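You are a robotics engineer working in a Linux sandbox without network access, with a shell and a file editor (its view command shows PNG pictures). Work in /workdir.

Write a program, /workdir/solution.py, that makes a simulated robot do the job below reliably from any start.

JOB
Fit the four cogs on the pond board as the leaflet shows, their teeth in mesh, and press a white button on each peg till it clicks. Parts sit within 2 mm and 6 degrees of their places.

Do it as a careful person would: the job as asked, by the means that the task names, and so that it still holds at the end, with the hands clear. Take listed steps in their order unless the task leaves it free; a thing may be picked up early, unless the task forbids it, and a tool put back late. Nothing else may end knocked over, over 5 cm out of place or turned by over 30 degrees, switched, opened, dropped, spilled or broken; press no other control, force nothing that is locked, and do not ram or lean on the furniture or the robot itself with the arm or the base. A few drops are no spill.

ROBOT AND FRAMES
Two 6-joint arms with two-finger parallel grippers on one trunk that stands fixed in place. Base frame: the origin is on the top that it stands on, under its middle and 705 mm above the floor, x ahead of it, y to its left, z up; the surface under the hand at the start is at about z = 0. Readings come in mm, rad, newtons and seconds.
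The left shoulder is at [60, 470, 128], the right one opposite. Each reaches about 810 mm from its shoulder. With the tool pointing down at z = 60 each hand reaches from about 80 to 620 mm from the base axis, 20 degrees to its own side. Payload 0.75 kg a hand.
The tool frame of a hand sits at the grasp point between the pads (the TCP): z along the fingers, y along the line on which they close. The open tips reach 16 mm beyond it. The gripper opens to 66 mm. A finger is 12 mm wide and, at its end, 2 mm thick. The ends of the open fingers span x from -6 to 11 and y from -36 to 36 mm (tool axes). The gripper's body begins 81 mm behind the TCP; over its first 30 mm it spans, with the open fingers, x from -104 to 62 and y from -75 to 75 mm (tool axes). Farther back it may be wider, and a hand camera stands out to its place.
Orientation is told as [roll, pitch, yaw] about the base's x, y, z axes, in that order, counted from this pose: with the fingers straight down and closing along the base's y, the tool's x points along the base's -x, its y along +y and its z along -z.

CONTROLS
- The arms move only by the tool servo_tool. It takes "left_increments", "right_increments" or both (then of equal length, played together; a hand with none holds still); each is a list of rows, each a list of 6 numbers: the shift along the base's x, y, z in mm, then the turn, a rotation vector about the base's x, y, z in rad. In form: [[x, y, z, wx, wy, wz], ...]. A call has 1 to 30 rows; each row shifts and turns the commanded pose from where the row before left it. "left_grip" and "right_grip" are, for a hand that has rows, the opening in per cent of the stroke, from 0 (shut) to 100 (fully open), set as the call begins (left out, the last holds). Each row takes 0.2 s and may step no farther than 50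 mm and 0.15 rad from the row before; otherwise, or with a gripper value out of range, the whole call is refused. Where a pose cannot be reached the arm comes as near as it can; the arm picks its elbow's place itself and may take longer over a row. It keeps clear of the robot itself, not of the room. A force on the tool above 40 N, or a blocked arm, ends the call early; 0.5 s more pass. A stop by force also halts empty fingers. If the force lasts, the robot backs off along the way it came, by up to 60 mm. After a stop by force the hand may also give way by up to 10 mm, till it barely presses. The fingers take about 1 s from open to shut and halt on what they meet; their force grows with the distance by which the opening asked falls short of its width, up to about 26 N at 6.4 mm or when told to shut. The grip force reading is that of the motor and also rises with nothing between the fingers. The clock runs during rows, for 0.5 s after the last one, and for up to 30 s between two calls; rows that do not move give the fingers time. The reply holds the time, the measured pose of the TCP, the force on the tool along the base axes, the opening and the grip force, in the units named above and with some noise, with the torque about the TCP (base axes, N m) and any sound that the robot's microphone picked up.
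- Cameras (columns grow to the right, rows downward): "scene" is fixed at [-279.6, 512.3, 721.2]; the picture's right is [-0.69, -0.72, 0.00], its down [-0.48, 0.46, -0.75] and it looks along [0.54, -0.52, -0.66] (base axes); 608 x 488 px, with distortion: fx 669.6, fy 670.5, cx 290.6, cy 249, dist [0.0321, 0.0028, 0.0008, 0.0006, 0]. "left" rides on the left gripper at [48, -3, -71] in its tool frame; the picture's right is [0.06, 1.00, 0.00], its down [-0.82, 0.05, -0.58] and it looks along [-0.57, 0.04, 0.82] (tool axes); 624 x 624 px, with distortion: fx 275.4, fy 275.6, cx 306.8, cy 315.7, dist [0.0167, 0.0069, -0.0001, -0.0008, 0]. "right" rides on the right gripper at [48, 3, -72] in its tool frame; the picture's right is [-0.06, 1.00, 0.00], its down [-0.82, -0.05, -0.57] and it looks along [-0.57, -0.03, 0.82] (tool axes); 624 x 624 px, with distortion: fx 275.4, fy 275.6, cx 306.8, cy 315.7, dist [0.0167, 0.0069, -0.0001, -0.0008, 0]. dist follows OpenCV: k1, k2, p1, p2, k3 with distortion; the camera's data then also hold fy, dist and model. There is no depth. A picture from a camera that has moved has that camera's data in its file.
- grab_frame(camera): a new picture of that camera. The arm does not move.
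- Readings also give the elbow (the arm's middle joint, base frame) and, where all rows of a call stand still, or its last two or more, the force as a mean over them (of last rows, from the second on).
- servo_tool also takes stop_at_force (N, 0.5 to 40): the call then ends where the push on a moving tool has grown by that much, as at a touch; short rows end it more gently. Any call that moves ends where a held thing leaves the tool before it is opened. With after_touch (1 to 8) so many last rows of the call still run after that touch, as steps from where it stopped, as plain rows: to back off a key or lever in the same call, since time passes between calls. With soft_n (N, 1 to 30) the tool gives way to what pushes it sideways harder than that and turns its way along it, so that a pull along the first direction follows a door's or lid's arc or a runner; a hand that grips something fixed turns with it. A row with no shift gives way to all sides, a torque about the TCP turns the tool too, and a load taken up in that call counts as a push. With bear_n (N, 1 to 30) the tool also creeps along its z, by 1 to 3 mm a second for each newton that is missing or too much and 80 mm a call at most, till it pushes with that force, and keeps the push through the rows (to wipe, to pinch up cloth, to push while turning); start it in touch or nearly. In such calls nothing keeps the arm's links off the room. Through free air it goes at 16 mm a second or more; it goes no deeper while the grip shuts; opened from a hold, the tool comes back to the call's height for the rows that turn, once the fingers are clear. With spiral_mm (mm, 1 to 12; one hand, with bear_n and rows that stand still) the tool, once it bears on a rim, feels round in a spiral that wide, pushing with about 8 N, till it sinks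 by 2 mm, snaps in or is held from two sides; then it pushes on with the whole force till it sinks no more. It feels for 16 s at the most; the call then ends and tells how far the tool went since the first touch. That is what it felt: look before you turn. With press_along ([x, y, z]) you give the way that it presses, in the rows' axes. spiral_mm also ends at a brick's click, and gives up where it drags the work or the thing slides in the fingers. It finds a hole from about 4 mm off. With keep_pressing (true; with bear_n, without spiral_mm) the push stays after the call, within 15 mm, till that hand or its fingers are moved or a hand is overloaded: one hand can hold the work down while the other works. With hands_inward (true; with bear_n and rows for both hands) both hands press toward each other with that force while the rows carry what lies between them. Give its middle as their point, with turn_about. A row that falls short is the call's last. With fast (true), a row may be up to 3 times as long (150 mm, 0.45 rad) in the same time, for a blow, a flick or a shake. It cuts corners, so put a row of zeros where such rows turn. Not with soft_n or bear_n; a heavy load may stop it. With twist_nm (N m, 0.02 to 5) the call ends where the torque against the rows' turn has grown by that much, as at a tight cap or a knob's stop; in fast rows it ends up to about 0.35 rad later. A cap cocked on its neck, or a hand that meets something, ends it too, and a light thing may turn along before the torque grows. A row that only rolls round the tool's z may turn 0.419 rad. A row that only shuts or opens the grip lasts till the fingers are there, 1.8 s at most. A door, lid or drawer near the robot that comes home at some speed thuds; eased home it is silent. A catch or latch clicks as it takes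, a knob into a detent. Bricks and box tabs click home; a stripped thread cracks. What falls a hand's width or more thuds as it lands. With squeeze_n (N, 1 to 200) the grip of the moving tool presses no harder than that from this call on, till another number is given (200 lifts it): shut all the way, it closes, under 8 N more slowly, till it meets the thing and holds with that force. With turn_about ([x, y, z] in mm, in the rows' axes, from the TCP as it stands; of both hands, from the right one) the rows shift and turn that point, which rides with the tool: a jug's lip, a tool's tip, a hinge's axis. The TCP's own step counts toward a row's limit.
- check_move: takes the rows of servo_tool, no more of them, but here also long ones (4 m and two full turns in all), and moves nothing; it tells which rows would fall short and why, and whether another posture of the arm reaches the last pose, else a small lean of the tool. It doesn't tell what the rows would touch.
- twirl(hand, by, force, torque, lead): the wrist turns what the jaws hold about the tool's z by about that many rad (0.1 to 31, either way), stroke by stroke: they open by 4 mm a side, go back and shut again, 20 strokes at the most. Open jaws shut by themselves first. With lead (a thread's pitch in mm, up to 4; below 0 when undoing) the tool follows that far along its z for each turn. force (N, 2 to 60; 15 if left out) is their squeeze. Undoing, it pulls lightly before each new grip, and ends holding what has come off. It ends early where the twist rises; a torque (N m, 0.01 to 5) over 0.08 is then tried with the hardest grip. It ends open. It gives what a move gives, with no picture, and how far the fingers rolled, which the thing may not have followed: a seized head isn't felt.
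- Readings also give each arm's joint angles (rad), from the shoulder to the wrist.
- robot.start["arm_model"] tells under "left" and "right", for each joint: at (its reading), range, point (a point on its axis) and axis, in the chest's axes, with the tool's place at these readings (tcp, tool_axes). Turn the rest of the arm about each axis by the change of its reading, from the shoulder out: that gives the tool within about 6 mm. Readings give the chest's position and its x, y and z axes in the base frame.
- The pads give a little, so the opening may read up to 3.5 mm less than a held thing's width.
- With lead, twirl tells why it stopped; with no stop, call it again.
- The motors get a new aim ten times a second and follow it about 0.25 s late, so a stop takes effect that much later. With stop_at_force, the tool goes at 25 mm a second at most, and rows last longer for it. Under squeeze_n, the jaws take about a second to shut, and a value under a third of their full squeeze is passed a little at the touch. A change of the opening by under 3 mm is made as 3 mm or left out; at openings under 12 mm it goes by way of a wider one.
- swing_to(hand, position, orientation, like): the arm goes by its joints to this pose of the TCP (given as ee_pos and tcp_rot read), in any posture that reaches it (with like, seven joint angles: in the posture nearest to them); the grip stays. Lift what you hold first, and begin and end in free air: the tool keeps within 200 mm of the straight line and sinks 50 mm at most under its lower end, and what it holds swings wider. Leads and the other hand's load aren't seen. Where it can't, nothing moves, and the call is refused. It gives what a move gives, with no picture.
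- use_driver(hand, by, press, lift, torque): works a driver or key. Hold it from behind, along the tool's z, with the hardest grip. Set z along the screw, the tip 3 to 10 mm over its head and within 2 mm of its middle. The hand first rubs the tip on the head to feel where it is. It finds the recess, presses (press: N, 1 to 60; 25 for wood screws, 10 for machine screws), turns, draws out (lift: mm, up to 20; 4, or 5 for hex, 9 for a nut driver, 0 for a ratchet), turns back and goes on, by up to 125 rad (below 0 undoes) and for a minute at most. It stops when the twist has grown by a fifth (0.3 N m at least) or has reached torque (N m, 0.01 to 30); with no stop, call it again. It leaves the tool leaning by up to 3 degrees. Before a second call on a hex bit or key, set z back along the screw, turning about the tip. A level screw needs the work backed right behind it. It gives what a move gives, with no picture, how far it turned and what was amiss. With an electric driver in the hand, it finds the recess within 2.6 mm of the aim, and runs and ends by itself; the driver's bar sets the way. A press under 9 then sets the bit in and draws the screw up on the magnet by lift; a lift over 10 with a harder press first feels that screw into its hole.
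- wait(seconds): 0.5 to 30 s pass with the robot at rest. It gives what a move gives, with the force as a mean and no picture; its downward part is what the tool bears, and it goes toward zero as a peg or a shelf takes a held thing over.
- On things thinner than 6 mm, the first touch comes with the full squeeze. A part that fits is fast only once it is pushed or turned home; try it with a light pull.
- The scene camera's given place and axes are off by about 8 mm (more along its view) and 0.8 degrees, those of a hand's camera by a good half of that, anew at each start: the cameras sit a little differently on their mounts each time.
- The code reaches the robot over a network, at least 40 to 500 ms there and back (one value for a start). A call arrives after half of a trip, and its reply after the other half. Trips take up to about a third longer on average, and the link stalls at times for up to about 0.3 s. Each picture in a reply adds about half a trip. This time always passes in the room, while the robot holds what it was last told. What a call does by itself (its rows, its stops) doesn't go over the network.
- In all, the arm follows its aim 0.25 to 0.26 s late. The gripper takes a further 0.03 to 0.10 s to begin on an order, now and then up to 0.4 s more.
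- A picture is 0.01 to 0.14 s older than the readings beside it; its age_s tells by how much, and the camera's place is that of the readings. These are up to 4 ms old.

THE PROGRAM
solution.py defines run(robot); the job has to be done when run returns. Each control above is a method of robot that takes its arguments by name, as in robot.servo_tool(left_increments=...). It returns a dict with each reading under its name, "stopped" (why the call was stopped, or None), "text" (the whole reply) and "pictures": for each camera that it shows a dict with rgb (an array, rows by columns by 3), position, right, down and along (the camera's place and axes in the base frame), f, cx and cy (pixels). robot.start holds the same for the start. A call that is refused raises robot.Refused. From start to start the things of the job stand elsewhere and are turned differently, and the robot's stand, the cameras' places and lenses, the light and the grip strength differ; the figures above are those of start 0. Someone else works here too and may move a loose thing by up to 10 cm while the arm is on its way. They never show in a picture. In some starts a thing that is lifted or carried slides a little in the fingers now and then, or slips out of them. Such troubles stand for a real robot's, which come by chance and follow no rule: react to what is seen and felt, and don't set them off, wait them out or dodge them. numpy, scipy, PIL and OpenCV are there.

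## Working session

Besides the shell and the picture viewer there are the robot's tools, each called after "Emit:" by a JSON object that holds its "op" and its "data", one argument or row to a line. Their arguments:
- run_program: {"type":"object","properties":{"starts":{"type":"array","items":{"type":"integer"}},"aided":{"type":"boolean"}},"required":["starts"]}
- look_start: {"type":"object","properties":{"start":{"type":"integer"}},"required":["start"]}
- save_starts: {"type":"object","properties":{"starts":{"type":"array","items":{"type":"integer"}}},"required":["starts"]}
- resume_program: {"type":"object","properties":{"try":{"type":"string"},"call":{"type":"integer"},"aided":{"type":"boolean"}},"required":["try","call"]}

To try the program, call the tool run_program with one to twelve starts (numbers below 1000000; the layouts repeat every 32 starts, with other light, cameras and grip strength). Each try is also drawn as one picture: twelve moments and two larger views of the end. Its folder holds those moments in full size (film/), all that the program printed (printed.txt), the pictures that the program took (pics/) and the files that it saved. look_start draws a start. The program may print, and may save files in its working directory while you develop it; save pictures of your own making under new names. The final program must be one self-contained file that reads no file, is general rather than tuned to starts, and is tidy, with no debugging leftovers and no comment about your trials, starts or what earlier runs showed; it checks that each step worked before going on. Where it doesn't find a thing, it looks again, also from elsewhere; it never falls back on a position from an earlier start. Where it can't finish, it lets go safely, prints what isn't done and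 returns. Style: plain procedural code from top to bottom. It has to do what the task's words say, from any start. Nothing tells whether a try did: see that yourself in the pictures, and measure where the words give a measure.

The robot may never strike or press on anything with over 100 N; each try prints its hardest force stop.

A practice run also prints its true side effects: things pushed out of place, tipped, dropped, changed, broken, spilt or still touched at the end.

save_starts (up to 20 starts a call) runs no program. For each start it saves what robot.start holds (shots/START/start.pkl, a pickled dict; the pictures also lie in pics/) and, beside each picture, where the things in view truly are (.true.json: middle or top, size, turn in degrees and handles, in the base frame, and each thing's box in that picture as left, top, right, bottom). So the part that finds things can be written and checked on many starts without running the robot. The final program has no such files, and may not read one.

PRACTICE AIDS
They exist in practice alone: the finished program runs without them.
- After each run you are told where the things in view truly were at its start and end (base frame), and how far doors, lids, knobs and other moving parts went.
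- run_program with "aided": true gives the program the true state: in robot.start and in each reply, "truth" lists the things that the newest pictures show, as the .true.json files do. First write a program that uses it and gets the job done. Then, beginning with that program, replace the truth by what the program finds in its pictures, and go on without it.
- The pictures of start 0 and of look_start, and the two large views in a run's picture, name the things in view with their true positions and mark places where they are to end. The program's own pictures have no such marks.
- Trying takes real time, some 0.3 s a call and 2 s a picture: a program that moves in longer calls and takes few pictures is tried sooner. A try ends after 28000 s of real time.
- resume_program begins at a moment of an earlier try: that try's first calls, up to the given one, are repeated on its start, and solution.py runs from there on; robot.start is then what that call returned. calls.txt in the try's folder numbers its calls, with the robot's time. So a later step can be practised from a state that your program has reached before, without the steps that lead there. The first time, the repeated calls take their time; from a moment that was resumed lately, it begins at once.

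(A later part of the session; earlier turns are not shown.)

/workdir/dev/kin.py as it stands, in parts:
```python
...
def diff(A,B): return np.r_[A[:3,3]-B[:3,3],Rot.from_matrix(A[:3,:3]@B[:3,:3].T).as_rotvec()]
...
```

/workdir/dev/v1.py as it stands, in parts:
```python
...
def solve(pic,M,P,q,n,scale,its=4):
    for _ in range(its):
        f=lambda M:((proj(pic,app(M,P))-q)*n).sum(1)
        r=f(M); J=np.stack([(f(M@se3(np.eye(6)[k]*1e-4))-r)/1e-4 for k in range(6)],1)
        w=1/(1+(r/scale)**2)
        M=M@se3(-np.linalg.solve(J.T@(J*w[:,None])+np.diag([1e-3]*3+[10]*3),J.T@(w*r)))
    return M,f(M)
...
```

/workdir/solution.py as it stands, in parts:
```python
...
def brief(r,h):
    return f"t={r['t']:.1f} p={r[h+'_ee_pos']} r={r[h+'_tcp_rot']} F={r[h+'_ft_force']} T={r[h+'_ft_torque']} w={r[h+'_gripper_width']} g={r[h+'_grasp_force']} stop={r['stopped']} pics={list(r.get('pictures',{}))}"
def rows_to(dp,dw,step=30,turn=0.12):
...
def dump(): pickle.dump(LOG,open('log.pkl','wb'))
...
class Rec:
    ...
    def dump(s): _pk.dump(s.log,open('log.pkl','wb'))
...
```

View /workdir/view/a.png

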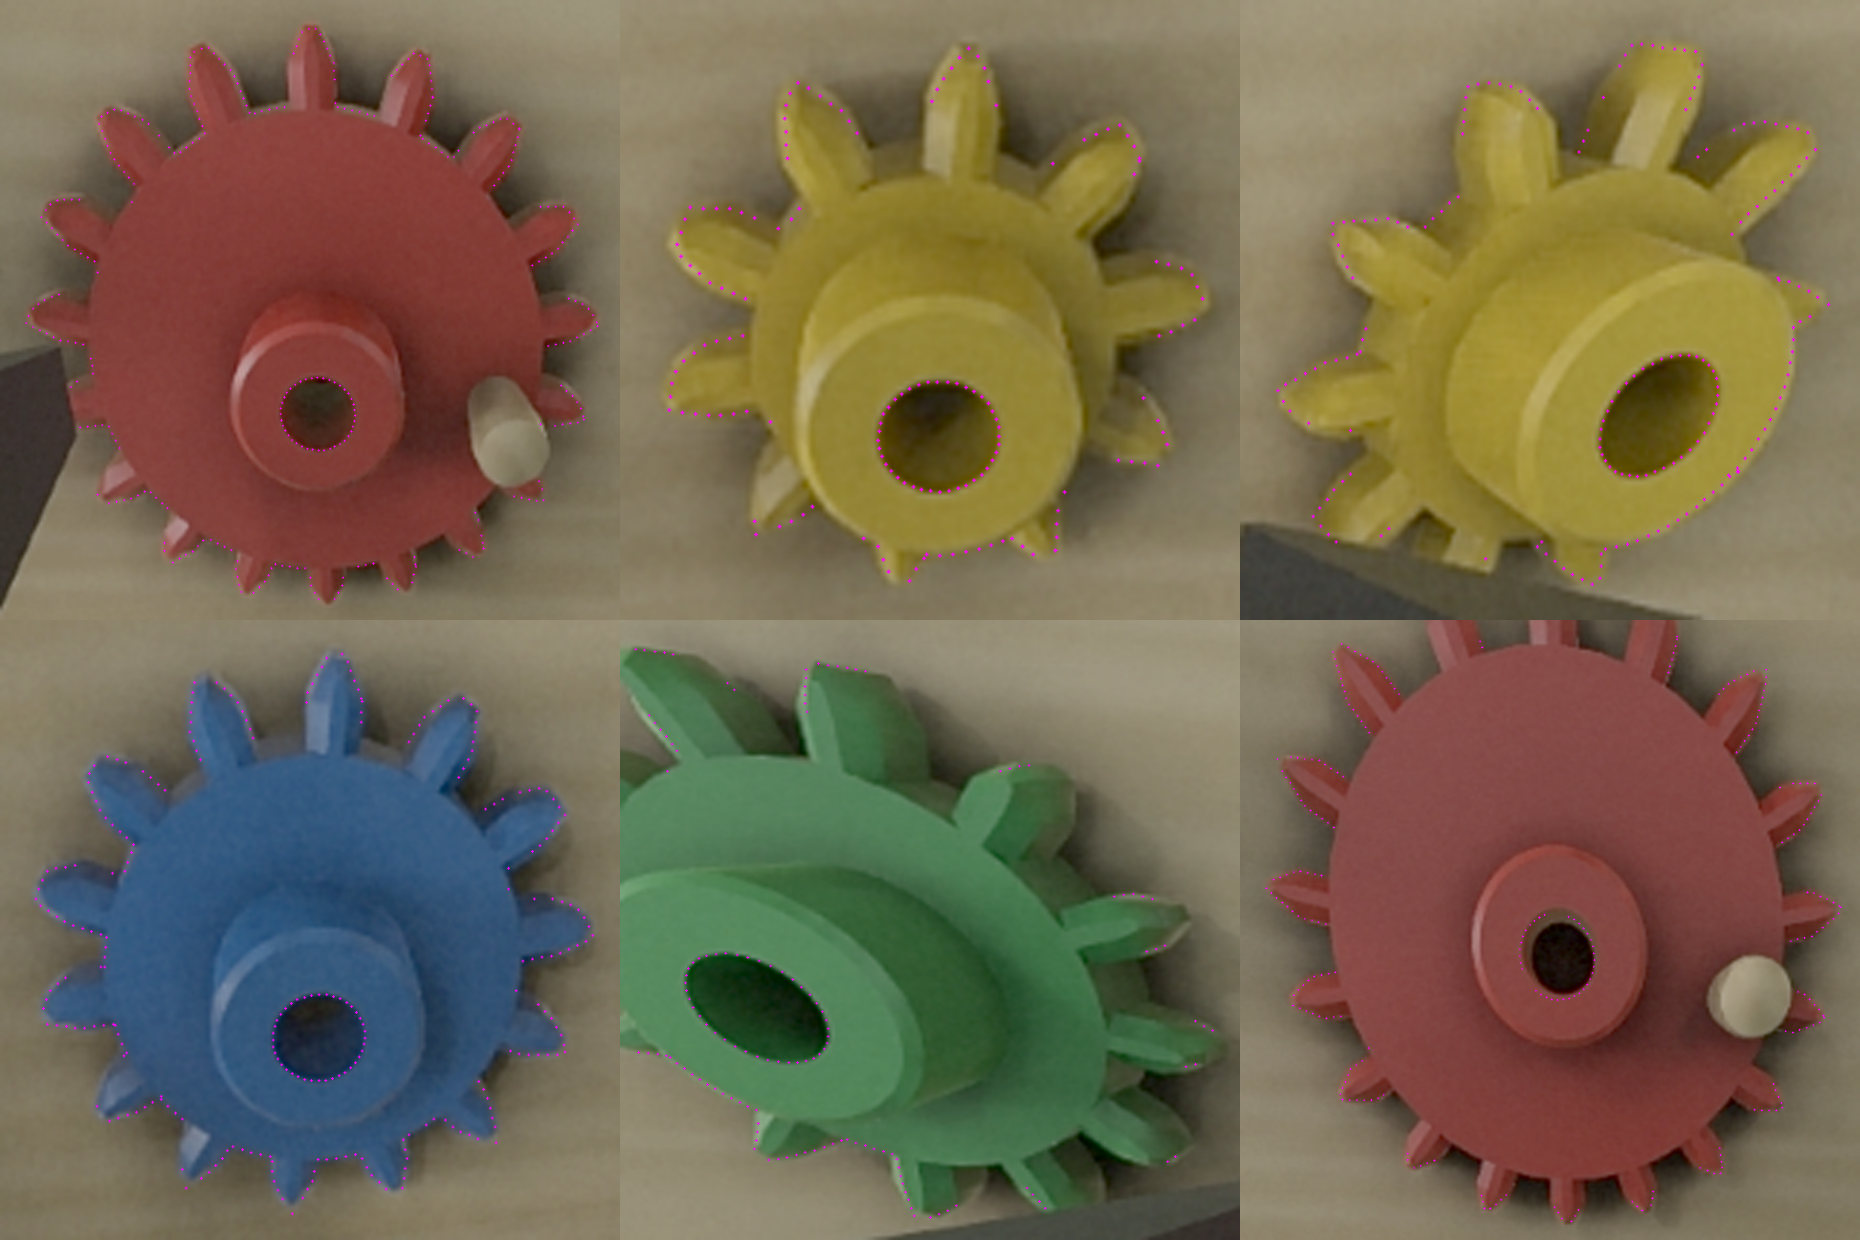

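```bash
cd /workdir; mkdir -p src; cat > src/a_geom.py <<'E'
from types import SimpleNamespace

import cv2
import numpy as np
from scipy.ndimage import gaussian_filter1d
from scipy.spatial.transform import Rotation

# Lengths are in mm, angles in rad. A pose is a 4 x 4 matrix.

# The toy. The board's frame lies in the middle of the pond, x toward the pink fish's end.
BOARD_TOP = 18.0
POND = np.array([101.0, 68.27])
FISH = np.array([[-80.3, 51.54], [-28.13, -57.3], [68.56, -50.56]])
PEGS = {"red": np.array([-54.27, -8.21]), "yellow": np.array([-5.9, 22.0]),
        "blue": np.array([26.86, -14.41]), "green": np.array([60.93, 26.16])}
PEG_TOP, PEG_SHOULDER, WASHER = 34.0, 25.5, 1.0
TEETH = {"red": 18, "yellow": 10, "blue": 14, "green": 12}
COG_HEIGHT, DISC, HUB, BORE = 24.0, 10.0, 11.0, 4.75
BUTTON_HEIGHT, BUTTON = 18.0, 9.0

# The robot.
JOINTS = [0, 1, 3, 4, 5, 6]
PLAY = np.array([2.5, 21.5, 9.0, 4.0, 5.0, 4.0]) / 1000  # how far each aim leads its moving joint
STROKE = 66.0
FINGER_END = 15.6
DOWN = np.diag([-1.0, 1.0, -1.0])


# ---------------------------------------------------------------- poses

def pose(rotation=np.eye(3), place=(0, 0, 0)):
    m = np.eye(4)
    m[:3, :3], m[:3, 3] = rotation, place
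    return m


def turn(vector):
    return Rotation.from_rotvec(vector).as_matrix()


def spin(angle):
    return turn([0, 0, angle])


def twist(six):
    return pose(turn(six[3:]), six[:3])


def inverse(m):
    return pose(m[:3, :3].T, -m[:3, :3].T @ m[:3, 3])


def apply(m, points):
    return np.asarray(points, float) @ m[:3, :3].T + m[:3, 3]


def between(a, b):
    """The shift and the turn, in base axes, that take pose a to pose b."""
    return np.r_[b[:3, 3] - a[:3, 3], Rotation.from_matrix(b[:3, :3] @ a[:3, :3].T).as_rotvec()]


def moved(m, six):
    return pose(turn(six[3:]) @ m[:3, :3], m[:3, 3] + six[:3])


def raised(m, height):
    return pose(m[:3, :3], m[:3, 3] + [0, 0, height])


def hand_pose(place, yaw=0.0, pitch=0.0):
    return pose(spin(yaw) @ turn([0, pitch, 0]) @ DOWN, place)


def heading(m):
    """The yaw of a flat thing or of a hand, both told by their y axis."""
    return np.arctan2(-m[0, 1], m[1, 1])


def wrap(angle, period=2 * np.pi):
    return (angle + period / 2) % period - period / 2


def length(vector):
    return float(np.linalg.norm(vector))


def least_squares(residuals, x, rounds=4):
    for _ in range(rounds):
        r = residuals(x)
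        slope = np.stack([(residuals(x + 1e-5 * e) - r) / 1e-5 for e in np.eye(len(x))], 1)
        x = x - np.linalg.lstsq(slope, r, rcond=None)[0]
    return x


# ---------------------------------------------------------------- the arm's kinematics

def kinematics(arm, q):
    """The tool's pose and the Jacobian at the joint angles q."""
    m, axes, points = np.eye(4), [], []
    for axis, point, r in zip(arm.axes, arm.points, turn(arm.axes * (q - arm.q_model)[:, None])):
        axes.append(m[:3, :3] @ axis)
        points.append(apply(m, point))
        m = m @ pose(r, point - r @ point)
    m = m @ arm.tool_model
    return m, np.r_[np.cross(axes, m[:3, 3] - np.array(points)).T, np.array(axes).T]


def tool_at(arm, q):
    return kinematics(arm, q)[0]


def joints_for(arm, goal, q):
    for _ in range(25):
        m, jacobian = kinematics(arm, q)
        change = np.linalg.lstsq(jacobian, between(m, goal), rcond=None)[0]
        q = np.clip(q + change * min(1, 0.25 / (np.abs(change).max() + 1e-9)), *arm.limits)
        if np.abs(change).max() < 1e-5:
            break
    return q


def tool(arm):
    """Where the tool truly is, as well as the calibration knows."""
    return tool_at(arm, arm.q + arm.offsets)


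def camera_pose(picture):
    axes = np.c_[picture["right"], picture["down"], picture["along"]]
    return pose(Rotation.from_matrix(axes).as_matrix(), picture["position"])


def make_arm(robot, name):
    start = robot.start
    model = start["arm_model"][name]
    chest = pose(Rotation.from_matrix(np.array(start["chest axes"]).T).as_matrix(), start["chest position"])
    axes = np.array(model["axis"])[JOINTS] @ chest[:3, :3].T
    arm = SimpleNamespace(
        robot=robot, name=name, axes=axes / np.linalg.norm(axes, axis=1)[:, None],
        points=apply(chest, np.array(model["point"])[JOINTS]), q_model=np.array(model["at"])[JOINTS],
        tool_model=chest @ pose(Rotation.from_matrix(np.array(model["tool_axes"]).T).as_matrix(), model["tcp"]),
        limits=np.array(model["range"])[JOINTS].T, q=np.array(start[name + "_joint angles"])[JOINTS],
        lead=np.zeros(6), offsets=np.zeros(6), width=start[name + "_gripper_width"], reply=start, board=None)
    arm.limits[0, 2] = 0.3  # keeps the elbow short of straight
    arm.mount_told = inverse(arm.tool_model) @ camera_pose(start["pictures"][name])
    arm.mount = arm.mount_told
    return arm


# ---------------------------------------------------------------- moving

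def send(arm, rows, grip=None, **options):
    options[arm.name + "_increments"] = [[float(v) for v in row] for row in rows]
    if grip is not None:
        options[arm.name + "_grip"] = float(np.clip(100 * grip / STROKE, 0, 100))
    arm.reply = reply = arm.robot.servo_tool(**options)
    read = pose(Rotation.from_euler("xyz", reply[arm.name + "_tcp_rot"]).as_matrix() @ DOWN,
                reply[arm.name + "_ee_pos"])
    arm.q = joints_for(arm, read, np.array(reply[arm.name + "_joint angles"])[JOINTS])
    arm.width = reply[arm.name + "_gripper_width"]
    return reply


def move(arm, goal, pace=25.0, grip=None, **options):
    """One straight move. Each joint's aim leads it by its play, so that friction holds none back."""
    start = tool(arm)
    way = between(start, goal)
    count = int(np.ceil(max(length(way[:3]) / pace, length(way[3:]) / 0.1, 1)))
    shares = np.r_[np.arange(1, count) / count, 1 - 0.25 / count, 1] if count > 2 else np.arange(1, count + 1) / count
    q = first = arm.q
    lead, path = arm.lead, q + arm.offsets
    aim, rows = tool_at(arm, q + lead), []
    for share in shares:
        path = joints_for(arm, moved(start, way * share), path)
        change = path - arm.offsets - q
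        going = np.abs(change) > 0.0004
        q, lead = np.where(going, q + change, q), np.where(going, np.sign(change) * PLAY, lead)
        step = between(aim, tool_at(arm, q + lead))
        parts = int(np.ceil(max(length(step[:3]) / 48, length(step[3:]) / 0.14, 1)))
        rows += [step / parts] * parts
        aim = tool_at(arm, q + lead)
    rows.append(np.zeros(6))
    for k in range(0, len(rows), 30):
        reply = send(arm, rows[k:k + 30], grip, **options)
        if reply["stopped"]:
            break
    arm.lead = np.clip(q + lead - arm.q, -PLAY, PLAY)
    arm.lead = np.where((arm.q - first) * np.sign(lead) > 0.003, lead, arm.lead)
    return reply


def settle(arm, goal, within=0.7, height_within=1.2, tries=5, **options):
    """Moves, and corrects till the readings agree with the goal."""
    for _ in range(tries):
        reply = move(arm, goal, **options)
        miss = between(tool(arm), goal)
        if reply["stopped"] or (length(miss[:2]) < within and abs(miss[2]) < height_within
                                and length(miss[3:]) < 0.01 * within):
            break
    return reply


def set_grip(arm, opening, rows=3, **options):
    return send(arm, [np.zeros(6)] * rows, opening, **options)
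E
cat > src/b_board.py <<'E'


# ---------------------------------------------------------------- pictures

def make_view(picture, camera):
    return SimpleNamespace(picture=picture, rgb=picture["rgb"].astype(np.float32), camera=camera,
                           size=np.array(picture["rgb"].shape[1::-1]))


def hand_view(arm, picture):
    q = joints_for(arm, camera_pose(picture) @ inverse(arm.mount_told), arm.q)
    view = make_view(picture, tool_at(arm, q + arm.offsets) @ arm.mount)
    view.q, view.tool = q, tool_at(arm, q + arm.offsets)
    return view


def look(arm):
    return hand_view(arm, arm.robot.grab_frame(camera=arm.name)["pictures"][arm.name])


def project(view, m, points):
    """The pixels of points given in the frame m. What lies far outside the view lands off the picture."""
    p, picture = apply(inverse(view.camera) @ m, points), view.picture
    depth = np.maximum(p[..., 2], 1.0)
    x, y = np.clip(p[..., 0] / depth, -2, 2), np.clip(p[..., 1] / depth, -2, 2)
    k1, k2, p1, p2, k3 = picture.get("dist", np.zeros(5))
    r = x * x + y * y
    gain = 1 + r * (k1 + r * (k2 + r * k3))
    return np.stack([picture["cx"] + picture["f"] * (x * gain + 2 * p1 * x * y + p2 * (r + 2 * x * x)),
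                     picture["cy"] + picture.get("fy", picture["f"])
                     * (y * gain + 2 * p2 * x * y + p1 * (r + 2 * y * y))], -1)


def sample(image, pixels):
    pixels = pixels.astype(np.float32)
    return cv2.remap(image, pixels[..., 0], pixels[..., 1], cv2.INTER_LINEAR)


def in_picture(view, pixels, margin=5):
    return ((pixels > margin) & (pixels < view.size - 1 - margin)).all(-1)


def normals(view, m, points, tangents):
    """Pixels and normals of an edge. The normals point to the left of the tangents, as the picture is seen."""
    pixels = project(view, m, points)
    along = project(view, m, points + 0.1 * tangents) - pixels
    return pixels, np.c_[along[:, 1], -along[:, 0]] / (np.linalg.norm(along, axis=1)[:, None] + 1e-12)


def scan(view, pixels, across, reach):
    """The colours along each normal, at steps of half a pixel."""
    steps = np.arange(-reach - 5, reach + 5.1, 0.5)
    line = pixels[:, None] + steps[:, None] * across[:, None]
    side = 0.7 * across[:, None, ::-1] * [1, -1]
    return (sample(view.rgb, line - side) + sample(view.rgb, line + side)) / 2


def strongest(response, colours, reach):
    """The offset and height of each scan's peak, and the colours just before and after it."""
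    rows, middle = np.arange(len(response)), response.shape[1] // 2
    k = 10 + response[:, 10:-10].argmax(1)
    a, b, c = response[rows, k - 1], response[rows, k], response[rows, k + 1]
    offset = (k - middle + np.clip(0.5 * (a - c) / np.minimum(a - 2 * b + c, -1e-9), -1, 1)) / 2
    return offset, np.where((b >= a) & (b >= c), b, 0), colours[rows, k - 6], colours[rows, k + 6]


def rise(signal):
    return gaussian_filter1d(signal, 2, axis=1, order=1)


def fit(view, m, edges, reaches, prior=None, spread=(50, 50, 50, 0.5, 0.5, 0.5), least=15):
    """Fits a pose to the edges that edges(view, m, reach) finds. Gives it, and how many edge points agree."""
    prior, weight, agreeing = m if prior is None else prior, 0.5 / np.array(spread), 0
    for reach in reaches:
        points, found, across = edges(view, m, reach)
        if len(points) < least:
            return m, 0
        for _ in range(2):
            def misses(six):
                return ((project(view, m @ twist(six), points) - found) * across).sum(1)
            miss = misses(np.zeros(6))
            slope = np.stack([(misses(1e-4 * e) - miss) / 1e-4 for e in np.eye(6)], 1)
            trust = 1 / (1 + (miss / (reach / 4)) ** 2)
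            drift = between(np.eye(4), inverse(prior) @ m)
            m = m @ twist(-np.linalg.solve(slope.T @ (slope * trust[:, None]) + np.diag(weight ** 2),
                                           slope.T @ (trust * miss) + weight ** 2 * drift))
        agreeing = int((np.abs(miss) < 0.7).sum())
    return m, agreeing


# ---------------------------------------------------------------- the board

def board_print():
    """Points and tangents of the pond's rim (kind 0), its waves (1) and its fish (2 orange, 3 pink)."""
    lines = []
    for corner, way in (((1, -1), (0, 1)), ((1, 1), (-1, 0)), ((-1, 1), (0, -1)), ((-1, -1), (1, 0))):
        share = np.linspace(0.03, 1.97, 70)[:, None]
        lines.append((POND * (corner + share * way), np.tile(way, (70, 1)), 0))
    x = np.linspace(-97, 97, 130)
    for k in range(5):
        angle = 0.1884 * x + 0.986 - 1.005 * k
        lines.append((np.c_[x, 25.843 * k - 51.873 + 2.417 * np.sin(angle)],
                      np.c_[np.ones(130), 0.455 * np.cos(angle)], 1))
    angle = np.radians(np.linspace(35, 325, 24))
    for fish, kind in zip(FISH, (2, 2, 3)):
        lines.append((fish + np.c_[7.93 * np.cos(angle), 4.78 * np.sin(angle)],
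                      np.c_[-7.93 * np.sin(angle), 4.78 * np.cos(angle)], kind))
    points, tangents = (np.pad(np.vstack([line[k] for line in lines]), ((0, 0), (0, 1))) for k in (0, 1))
    return points, -tangents, np.concatenate([[kind] * len(p) for p, _, kind in lines])


BOARD_PRINT = board_print()


def is_pond(colour):
    r, g, b = np.moveaxis(colour + 1, -1, 0)
    return (b > 1.03 * r) & (g > 1.05 * r) & (b < 1.3 * g) & (b > 0.8 * g) & (g > 35) & (g < 1.7 * r)


def board_edges(view, m, reach):
    points, tangents, kind = BOARD_PRINT
    pixels, across = normals(view, m, points, tangents)
    colours = scan(view, pixels, across, reach)
    step = rise(colours)
    line = 20 * gaussian_filter1d(colours[..., 0], 3, axis=1, order=2)
    response = np.choose(kind[:, None], [-step[..., 2], line, step[..., 2], step[..., 1]])
    response /= gaussian_filter1d(colours[..., 1], 4, axis=1) + 5
    offset, height, inner, outer = strongest(response, colours, reach)
    good = np.choose(kind, [is_pond(inner) & (outer[:, 0] > 1.05 * outer[:, 2]), is_pond(inner) & is_pond(outer),
                            is_pond(outer) & (inner[:, 0] > 1.5 * inner[:, 2]),
                            is_pond(outer) & (inner[:, 0] > 1.15 * inner[:, 1])])
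    good &= (height > 0.02) & in_picture(view, pixels, reach + 4)
    return points[good], (pixels + offset[:, None] * across)[good], across[good]


def plan_view(view, height, cell):
    """The picture laid onto a level plane: its colours, and the x and y of each cell."""
    x, y = np.meshgrid(np.arange(20, 560, cell), np.arange(-420, 640, cell))
    pixels = project(view, np.eye(4), np.stack([x, y, np.full(x.shape, height)], -1))
    return sample(cv2.GaussianBlur(view.rgb, (0, 0), 1), pixels), x, y


def find_board(view):
    """Searches the whole picture for the board. Gives its pose and how many edge points agree."""
    colours, x, y = plan_view(view, BOARD_TOP, 4.0)
    votes = np.where(is_pond(colours), 1, np.where(colours.max(-1) > 45, -1, 0)).astype(np.float32)
    u, v = np.meshgrid(np.arange(-144, 145, 4.0), np.arange(-144, 145, 4.0))
    tries = []
    for yaw in np.radians(np.arange(0, 180, 4)):
        outside = (np.abs(np.stack([u, v], -1) @ spin(yaw)[:2, :2]) - POND).max(-1)
        stencil = np.where(outside < 0, 1, np.where(outside < 20, -1, 0)).astype(np.float32)
        score = cv2.filter2D(votes, -1, stencil, borderType=cv2.BORDER_CONSTANT)
        tries.append((score.max(), yaw, x.flat[score.argmax()], y.flat[score.argmax()]))
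    _, yaw, *place = max(tries)
    fits = [fit(view, pose(spin(yaw + flip), [*place, BOARD_TOP]), board_edges, (14, 10, 7, 5, 3, 2, 2))
            for flip in (0, np.pi)]
    return max(fits, key=lambda result: result[1])


def track_board(view, board):
    """The board's pose in this view, or None."""
    m, agreeing = fit(view, board, board_edges, (10, 6, 4, 2, 2))
    if agreeing < 120 or m[2, 2] < 0.99:
        m, agreeing = find_board(view)
    return m if agreeing >= 120 and m[2, 2] > 0.99 else None


# ---------------------------------------------------------------- the fingers and the calibration

def finger_edges(view, m, reach):
    """The outline of the open fingers' ends. With a long reach, each finger is sought as a whole."""
    corners = np.array([[13.77, 10.35, -5], [10.1, 0, 15.55], [-0.4, 0, 15.58], [-6.35, 1.56, -2]])
    share = np.linspace(0.15, 0.85, 12)[:, None]
    results = []
    for side in (-1, 1):
        ends = (corners + [0, STROKE / 2, 0]) * [1, side, 1]
        points = np.vstack([a + share * (b - a) for a, b in zip(ends, ends[1:])])
        pixels, across = normals(view, m, points, -side * np.repeat(np.diff(ends, axis=0), 12, 0))
        if reach > 5:
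            shifts = np.mgrid[-35:36, -35:36].reshape(2, -1).T[:, None]
            light = cv2.GaussianBlur(np.log(view.rgb.mean(2) + 15), (0, 0), 1.2)
            contrast = sample(light, pixels + shifts + 2.5 * across) - sample(light, pixels + shifts - 2.5 * across)
            pixels = pixels + shifts[np.clip(contrast, -0.3, 0.3).sum(1).argmax()]
        colours = scan(view, pixels, across, min(reach, 3))
        offset, height, _, _ = strongest(rise(colours.mean(2)), colours, reach)
        results.append([part[height > 1.5] for part in (points, pixels + offset[:, None] * across, across)])
    return [np.vstack(parts) for parts in zip(*results)]


def calibrate(arm, views, boards):
    """Finds the camera's mount from the fingers, and the joints' offsets from several views of the board."""
    blend = make_view(views[0].picture, arm.mount_told)
    blend.rgb = np.mean([view.rgb for view in views], 0)
    fingers, agreeing = fit(blend, np.eye(4), finger_edges, (30, 30, 3, 2, 2), spread=(8, 8, 8, 0.01, 0.01, 0.01))
    points, found, across = finger_edges(blend, fingers, 2)
    keep = np.abs(((project(blend, fingers, points) - found) * across).sum(1)) < 0.7
    seen = [inverse(view.camera) @ board for view, board in zip(views, boards)]

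    def unpack(x):
        return x[:6], arm.mount_told @ twist(x[6:12]), pose(spin(x[14]), [x[12], x[13], BOARD_TOP])

    def residuals(x):
        offsets, blend.camera, board = unpack(x)
        gaps = [between(board, tool_at(arm, view.q + offsets) @ blend.camera @ m) for view, m in zip(views, seen)]
        tips = ((project(blend, np.eye(4), points) - found) * across).sum(1)[keep]
        return np.r_[(np.array(gaps) / [0.5, 0.5, 0.5, 0.002, 0.002, 0.002]).ravel(), tips / 4,
                     offsets / 0.03, x[6:9] / 5, x[9:12] / 0.008]

    x = least_squares(residuals, np.r_[np.zeros(12), boards[0][:2, 3], heading(boards[0])])
    worst = np.abs(residuals(x)[:6 * len(views)]).max()
    note('calib', arm.name, 'fingers', agreeing, 'worst', worst, 'offs', np.degrees(x[:6]), 'dX', x[6:9], np.degrees(x[9:12]), 'board', x[12:14], np.degrees(x[14]), 'fing', between(np.eye(4), inverse(arm.mount_told) @ inverse(fingers) @ arm.mount_told)[:3])  #DEV
    if agreeing < 35 or worst > 5:
        return False
    arm.offsets, arm.mount, arm.board = unpack(x)
    return True
E
cat > src/z_dev.py <<'E'


import pickle as _pk
_REC=[None]
np.set_printoptions(linewidth=220,suppress=True,precision=2)
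def note(*a):
    r=_REC[0]
    print(f"[{len(r.log)-1 if r else ''}]",*[round(float(x),2) if isinstance(x,(float,np.floating)) else x for x in a])
class _Rec:
    def __init__(s,robot):
        s._r=robot; s.start=robot.start; s.Refused=robot.Refused; s.log=[('start',{},robot.start)]; s.keep=[]
    def __getattr__(s,name):
        f=getattr(s._r,name)
        def g(**kw):
            r=f(**kw); s.log.append((name,kw,r))
            if r.get('stopped'): note('STOPPED',r['stopped'])
            for l in r['text'].split('\n'):
                if not l.startswith(('t:','left','right','chest','taken')): note('TEXT',l)
            return r
        return g
def keep(*a):
    if _REC[0]: _REC[0].keep.append((len(_REC[0].log)-1,)+a)
_run=run
def run(robot):
    _REC[0]=r=_Rec(robot)
    try: _run(r)
    finally: _pk.dump((r.log,r.keep),open('log.pkl','wb'))
E
cat > src/x_exp1.py <<'E'


def truth(reply,name):
    return [t for t in reply['truth'] if t['name']==name]
def rd(arm):
    r=arm.reply; h=arm.name
    return f"F={r[h+'_ft_force']} w={r[h+'_gripper_width']} g={r[h+'_grasp_force']} t={r['t']}"
def survey(arm,board):
    views,boards=[],[]
    for dx,dy,z,yaw,pitch in((-10,0,150,0,0),(-10,-30,130,-0.7,0.1),(-20,30,130,0.7,-0.1),(-30,0,110,0,0.2)):
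        p=board[:3,3]*[1,1,0]+[dx,dy,z]
        v=p[:2]-arm.points[0][:2]; p[:2]=arm.points[0][:2]+v*min(1,530/length(v))
        move(arm,hand_pose(p,yaw,pitch),grip=66)
        view=look(arm); m=track_board(view,board)
        if m is not None: board=m; views.append(view); boards.append(m)
    return calibrate(arm,views,boards)
def run(robot):
    L,R=make_arm(robot,'left'),make_arm(robot,'right')
    pic=robot.start['pictures']['scene']
    board,n=find_board(make_view(pic,camera_pose(pic))); note('scene board',n,board[:3,3],np.degrees(heading(board)))
    move(R,hand_pose([260,-260,200]))
    survey(L,board); arm=L
    st=robot.start
    for name,peg in(('red cog','red'),('green cog','green'),('peg button','green')):
        t=max(truth(st,name),key=lambda t:t['centre'][1]); c=np.array(t['centre'])
        yaw=-0.9 if peg=='red' else 0
        move(arm,hand_pose([c[0],c[1],110],yaw),grip=40)
        r=robot.grab_frame(camera='left'); t=min(truth(r,name),key=lambda t:length(np.array(t['centre'])-c)); c=np.array(t['centre'])
        tip=6+(12.5 if 'cog' in name else 5)
        g=hand_pose([c[0],c[1],tip+FINGER_END],yaw)@pose(place=[-3,0,0])
        for dz in(30,0):
            n0=len(robot.log); settle(arm,raised(g,dz)); note(name,'settle',len(robot.log)-n0,between(tool(arm),raised(g,dz))[:3],rd(arm)); keep('pre',name,look(arm))
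        set_grip(arm,0,5); note('grip',rd(arm)); v=look(arm); keep('grip',name,v)
        held=inverse(v.tool)@pose(spin(yaw),[c[0],c[1],6])
        move(arm,raised(g,65),pace=15); note('lift',rd(arm)); keep('lift',name,look(arm))
        for dz in(25,8,3):
            goal=arm.board@pose(place=[*PEGS[peg],PEG_TOP+dz])@pose(spin(-heading(arm.board)))@inverse(held)
            n0=len(robot.log); settle(arm,goal); note('hover',len(robot.log)-n0,between(tool(arm),goal)[:3],rd(arm))
            v=look(arm); m=track_board(v,arm.board); note('board',None if m is None else between(arm.board,m)*[1,1,1,57,57,57]); keep('hover',name,v,m)
            if m is not None: arm.board=m
        for dz in((-3,-8,-14,-22,-30,-33) if 'cog' in name else (0,-2,-4,-7,-10,-14,-18,-24)):
            goal=arm.board@pose(place=[*PEGS[peg],PEG_TOP+dz])@pose(spin(-heading(arm.board)))@inverse(held)
            move(arm,goal,pace=4); v=look(arm); m=track_board(v,arm.board)
            note('down',dz,between(goal,tool(arm))[:3],rd(arm),'board',None if m is None else between(arm.board,m)*[1,1,1,57,57,57]); keep('down',name,v,m)
        set_grip(arm,36); keep('open',name,look(arm),None)
        move(arm,raised(tool(arm),45)); v=look(arm); keep('after',name,v,track_board(v,arm.board))
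        move(arm,raised(tool(arm),30))
E
cat > build.sh <<'E'
#!/bin/bash
# usage: build.sh part... ; joins the parts into solution.py
cd /workdir; cat "$@" > solution.py; python3 -m py_compile solution.py
E
chmod +x build.sh; ./build.sh src/a_geom.py src/b_board.py src/x_exp1.py src/z_dev.py
cat > dev/t1.py <<'E'
import sys,pickle,json,time; sys.path.insert(0,'.')
from solution import *
for s in range(32):
    st=pickle.load(open(f'shots/{s}/start.pkl','rb')); out=[]
    tb=[t for t in json.load(open(f'shots/{s}/pics/000_scene.true.json'))['things'] if t['name']=='cog board'][0]
    for c in('scene','left','right'):
        pic=st['pictures'][c]; t0=time.time(); m,n=find_board(make_view(pic,camera_pose(pic)))
        out.append(f"{c} {n} {length(m[:2,3]-tb['centre'][:2]):.0f}mm {np.degrees(wrap(heading(m)-np.radians(tb['yaw']))):.0f}deg z{m[2,3]:.0f} {m[2,2]:.3f}")
    print(s,' | '.join(out))
print(time.time()-t0)
E
python3 dev/t1.py
```

```text
0 scene 723 13mm -0deg z26 1.000 | left 760 17mm 3deg z13 0.999 | right 544 1mm -2deg z11 1.000
1 scene 722 17mm 1deg z8 1.000 | left 531 6mm 1deg z8 0.999 | right 615 7mm -0deg z13 1.000
2 scene 749 6mm 1deg z37 1.000 | left 383 5mm -179deg z31 0.998 | right 837 7mm 5deg z13 1.000
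3 scene 640 7mm 0deg z8 0.999 | left 645 12mm -0deg z28 0.999 | right 0 444mm -38deg z18 1.000
4 scene 749 4mm 0deg z9 1.000 | left 517 29mm -178deg z17 1.000 | right 596 28mm -3deg z14 0.997
5 scene 480 24mm -0deg z21 1.000 | left 446 6mm 1deg z23 0.999 | right 222 13mm -1deg z16 1.000
6 scene 851 13mm -1deg z27 1.000 | left 598 41mm -5deg z29 0.999 | right 406 17mm 0deg z26 0.999
7 scene 614 7mm -0deg z28 1.000 | left 295 26mm 3deg z13 0.999 | right 560 15mm 1deg z10 0.998
8 scene 620 11mm 1deg z11 1.000 | left 42 81mm -92deg z30 0.999 | right 0 277mm 4deg z18 1.000
9 scene 814 15mm 1deg z27 1.000 | left 667 7mm -3deg z13 1.000 | right 744 12mm -1deg z22 0.998
10 scene 759 13mm -0deg z5 1.000 | left 784 13mm 2deg z13 0.999 | right 564 16mm -1deg z24 0.999
11 scene 652 10mm -1deg z22 1.000 | left 755 24mm -3deg z2 0.995 | right 802 4mm 1deg z12 0.999
12 scene 734 17mm 1deg z27 1.000 | left 0 97mm 63deg z-69 0.466 | right 717 5mm 3deg z12 1.000
13 scene 776 11mm 0deg z12 1.000 | left 742 15mm 0deg z2 0.999 | right 798 4mm 2deg z15 1.000
14 scene 507 1mm 0deg z23 1.000 | left 673 14mm -0deg z14 1.000 | right 70 36mm 1deg z12 0.979
15 scene 740 13mm -0deg z22 1.000 | left 752 12mm 1deg z19 0.999 | right 455 18mm 4deg z18 0.999
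16 scene 0 112mm -112deg z18 1.000 | left 0 219mm -172deg z18 1.000 | right 265 4mm -3deg z21 1.000
17 scene 580 6mm 0deg z20 1.000 | left 0 287mm -163deg z18 1.000 | right 256 9mm 5deg z6 0.987
18 scene 760 2mm 0deg z26 1.000 | left 728 8mm 0deg z7 0.999 | right 521 32mm 5deg z27 0.998
19 scene 0 437mm 69deg z18 1.000 | left 0 274mm 89deg z18 1.000 | right 386 21mm -3deg z28 0.999
20 scene 433 18mm 0deg z7 1.000 | left 764 9mm -1deg z7 1.000 | right 629 16mm 4deg z25 0.999
21 scene 322 11mm 0deg z23 1.000 | left 0 280mm 98deg z18 1.000 | right 0 237mm 94deg z18 1.000
22 scene 73 693mm 63deg z-107 0.828 | left 454 20mm -0deg z15 0.998 | right 0 262mm 81deg z18 1.000
23 scene 0 320mm 140deg z18 1.000 | left 565 13mm -0deg z17 0.998 | right 439 4mm -3deg z31 0.999
24 scene 766 4mm -0deg z26 1.000 | left 584 8mm -0deg z2 1.000 | right 753 16mm -1deg z27 0.996
25 scene 743 5mm 1deg z5 1.000 | left 536 17mm 3deg z27 0.997 | right 766 10mm 0deg z23 0.999
26 scene 781 4mm 0deg z16 1.000 | left 639 5mm -1deg z14 1.000 | right 367 11mm 2deg z20 0.999
27 scene 641 7mm 1deg z21 1.000 | left 148 25mm -1deg z19 0.993 | right 437 9mm 3deg z16 0.999
28 scene 783 32mm -0deg z11 1.000 | left 710 17mm -2deg z1 0.998 | right 823 12mm -1deg z12 0.999
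29 scene 0 440mm 56deg z18 1.000 | left 711 1mm -4deg z8 1.000 | right 0 236mm 56deg z18 1.000
30 scene 490 8mm -1deg z12 1.000 | left 785 10mm -0deg z13 0.999 | right 648 13mm 1deg z13 0.998
31 scene 618 14mm -0deg z37 1.000 | left 263 16mm 3deg z35 0.998 | right 415 13mm 0deg z21 0.999
0.23655033111572266
```

```bash
cd /workdir && ls && cat build.sh && cat src/a_geom.py
```

```text
__pycache__
build.sh
dev
pics
runs
shots
solution.py
src
start0
view
#!/bin/bash
# usage: build.sh part... ; joins the parts into solution.py
cd /workdir; cat "$@" > solution.py; python3 -m py_compile solution.py
from types import SimpleNamespace

import cv2
import numpy as np
from scipy.ndimage import gaussian_filter1d
from scipy.spatial.transform import Rotation

# Lengths are in mm, angles in rad. A pose is a 4 x 4 matrix.

# The toy. The board's frame lies in the middle of the pond, x toward the pink fish's end.
BOARD_TOP = 18.0
POND = np.array([101.0, 68.27])
FISH = np.array([[-80.3, 51.54], [-28.13, -57.3], [68.56, -50.56]])
PEGS = {"red": np.array([-54.27, -8.21]), "yellow": np.array([-5.9, 22.0]),
        "blue": np.array([26.86, -14.41]), "green": np.array([60.93, 26.16])}
PEG_TOP, PEG_SHOULDER, WASHER = 34.0, 25.5, 1.0
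TEETH = {"red": 18, "yellow": 10, "blue": 14, "green": 12}
COG_HEIGHT, DISC, HUB, BORE = 24.0, 10.0, 11.0, 4.75
BUTTON_HEIGHT, BUTTON = 18.0, 9.0

# The robot.
JOINTS = [0, 1, 3, 4, 5, 6]
PLAY = np.array([2.5, 21.5, 9.0, 4.0, 5.0, 4.0]) / 1000  # how far each aim leads its moving joint
STROKE = 66.0
FINGER_END = 15.6
DOWN = np.diag([-1.0, 1.0, -1.0])


# ---------------------------------------------------------------- poses

def pose(rotation=np.eye(3), place=(0, 0, 0)):
    m = np.eye(4)
    m[:3, :3], m[:3, 3] = rotation, place
    return m


def turn(vector):
    return Rotation.from_rotvec(vector).as_matrix()


def spin(angle):
    return turn([0, 0, angle])


def twist(six):
    return pose(turn(six[3:]), six[:3])


def inverse(m):
    return pose(m[:3, :3].T, -m[:3, :3].T @ m[:3, 3])


def apply(m, points):
    return np.asarray(points, float) @ m[:3, :3].T + m[:3, 3]


def between(a, b):
    """The shift and the turn, in base axes, that take pose a to pose b."""
    return np.r_[b[:3, 3] - a[:3, 3], Rotation.from_matrix(b[:3, :3] @ a[:3, :3].T).as_rotvec()]


def moved(m, six):
    return pose(turn(six[3:]) @ m[:3, :3], m[:3, 3] + six[:3])


def raised(m, height):
    return pose(m[:3, :3], m[:3, 3] + [0, 0, height])


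def hand_pose(place, yaw=0.0, pitch=0.0):
    return pose(spin(yaw) @ turn([0, pitch, 0]) @ DOWN, place)


def heading(m):
    """The yaw of a flat thing or of a hand, both told by their y axis."""
    return np.arctan2(-m[0, 1], m[1, 1])


def wrap(angle, period=2 * np.pi):
    return (angle + period / 2) % period - period / 2


def length(vector):
    return float(np.linalg.norm(vector))


def least_squares(residuals, x, rounds=4):
    for _ in range(rounds):
        r = residuals(x)
        slope = np.stack([(residuals(x + 1e-5 * e) - r) / 1e-5 for e in np.eye(len(x))], 1)
        x = x - np.linalg.lstsq(slope, r, rcond=None)[0]
    return x


# ---------------------------------------------------------------- the arm's kinematics

def kinematics(arm, q):
    """The tool's pose and the Jacobian at the joint angles q."""
    m, axes, points = np.eye(4), [], []
    for axis, point, r in zip(arm.axes, arm.points, turn(arm.axes * (q - arm.q_model)[:, None])):
        axes.append(m[:3, :3] @ axis)
        points.append(apply(m, point))
        m = m @ pose(r, point - r @ point)
    m = m @ arm.tool_model
    return m, np.r_[np.cross(axes, m[:3, 3] - np.array(points)).T, np.array(axes).T]


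def tool_at(arm, q):
    return kinematics(arm, q)[0]


def joints_for(arm, goal, q):
    for _ in range(25):
        m, jacobian = kinematics(arm, q)
        change = np.linalg.lstsq(jacobian, between(m, goal), rcond=None)[0]
        q = np.clip(q + change * min(1, 0.25 / (np.abs(change).max() + 1e-9)), *arm.limits)
        if np.abs(change).max() < 1e-5:
            break
    return q


def tool(arm):
    """Where the tool truly is, as well as the calibration knows."""
    return tool_at(arm, arm.q + arm.offsets)


def camera_pose(picture):
    axes = np.c_[picture["right"], picture["down"], picture["along"]]
    return pose(Rotation.from_matrix(axes).as_matrix(), picture["position"])


def make_arm(robot, name):
    start = robot.start
    model = start["arm_model"][name]
    chest = pose(Rotation.from_matrix(np.array(start["chest axes"]).T).as_matrix(), start["chest position"])
    axes = np.array(model["axis"])[JOINTS] @ chest[:3, :3].T
    arm = SimpleNamespace(
        robot=robot, name=name, axes=axes / np.linalg.norm(axes, axis=1)[:, None],
        points=apply(chest, np.array(model["point"])[JOINTS]), q_model=np.array(model["at"])[JOINTS],
        tool_model=chest @ pose(Rotation.from_matrix(np.array(model["tool_axes"]).T).as_matrix(), model["tcp"]),
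        limits=np.array(model["range"])[JOINTS].T, q=np.array(start[name + "_joint angles"])[JOINTS],
        lead=np.zeros(6), offsets=np.zeros(6), width=start[name + "_gripper_width"], reply=start, board=None)
    arm.limits[0, 2] = 0.3  # keeps the elbow short of straight
    arm.mount_told = inverse(arm.tool_model) @ camera_pose(start["pictures"][name])
    arm.mount = arm.mount_told
    return arm


# ---------------------------------------------------------------- moving

def send(arm, rows, grip=None, **options):
    options[arm.name + "_increments"] = [[float(v) for v in row] for row in rows]
    if grip is not None:
        options[arm.name + "_grip"] = float(np.clip(100 * grip / STROKE, 0, 100))
    arm.reply = reply = arm.robot.servo_tool(**options)
    read = pose(Rotation.from_euler("xyz", reply[arm.name + "_tcp_rot"]).as_matrix() @ DOWN,
                reply[arm.name + "_ee_pos"])
    arm.q = joints_for(arm, read, np.array(reply[arm.name + "_joint angles"])[JOINTS])
    arm.width = reply[arm.name + "_gripper_width"]
    return reply


def move(arm, goal, pace=25.0, grip=None, **options):
    """One straight move. Each joint's aim leads it by its play, so that friction holds none back."""
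    start = tool(arm)
    way = between(start, goal)
    count = int(np.ceil(max(length(way[:3]) / pace, length(way[3:]) / 0.1, 1)))
    shares = np.r_[np.arange(1, count) / count, 1 - 0.25 / count, 1] if count > 2 else np.arange(1, count + 1) / count
    q = first = arm.q
    lead, path = arm.lead, q + arm.offsets
    aim, rows = tool_at(arm, q + lead), []
    for share in shares:
        path = joints_for(arm, moved(start, way * share), path)
        change = path - arm.offsets - q
        going = np.abs(change) > 0.0004
        q, lead = np.where(going, q + change, q), np.where(going, np.sign(change) * PLAY, lead)
        step = between(aim, tool_at(arm, q + lead))
        parts = int(np.ceil(max(length(step[:3]) / 48, length(step[3:]) / 0.14, 1)))
        rows += [step / parts] * parts
        aim = tool_at(arm, q + lead)
    rows.append(np.zeros(6))
    for k in range(0, len(rows), 30):
        reply = send(arm, rows[k:k + 30], grip, **options)
        if reply["stopped"]:
            break
    arm.lead = np.clip(q + lead - arm.q, -PLAY, PLAY)
    arm.lead = np.where((arm.q - first) * np.sign(lead) > 0.003, lead, arm.lead)
    return reply


def settle(arm, goal, within=0.7, height_within=1.2, tries=5, **options):
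    """Moves, and corrects till the readings agree with the goal."""
    for _ in range(tries):
        reply = move(arm, goal, **options)
        miss = between(tool(arm), goal)
        if reply["stopped"] or (length(miss[:2]) < within and abs(miss[2]) < height_within
                                and length(miss[3:]) < 0.01 * within):
            break
    return reply


def set_grip(arm, opening, rows=3, **options):
    return send(arm, [np.zeros(6)] * rows, opening, **options)
```

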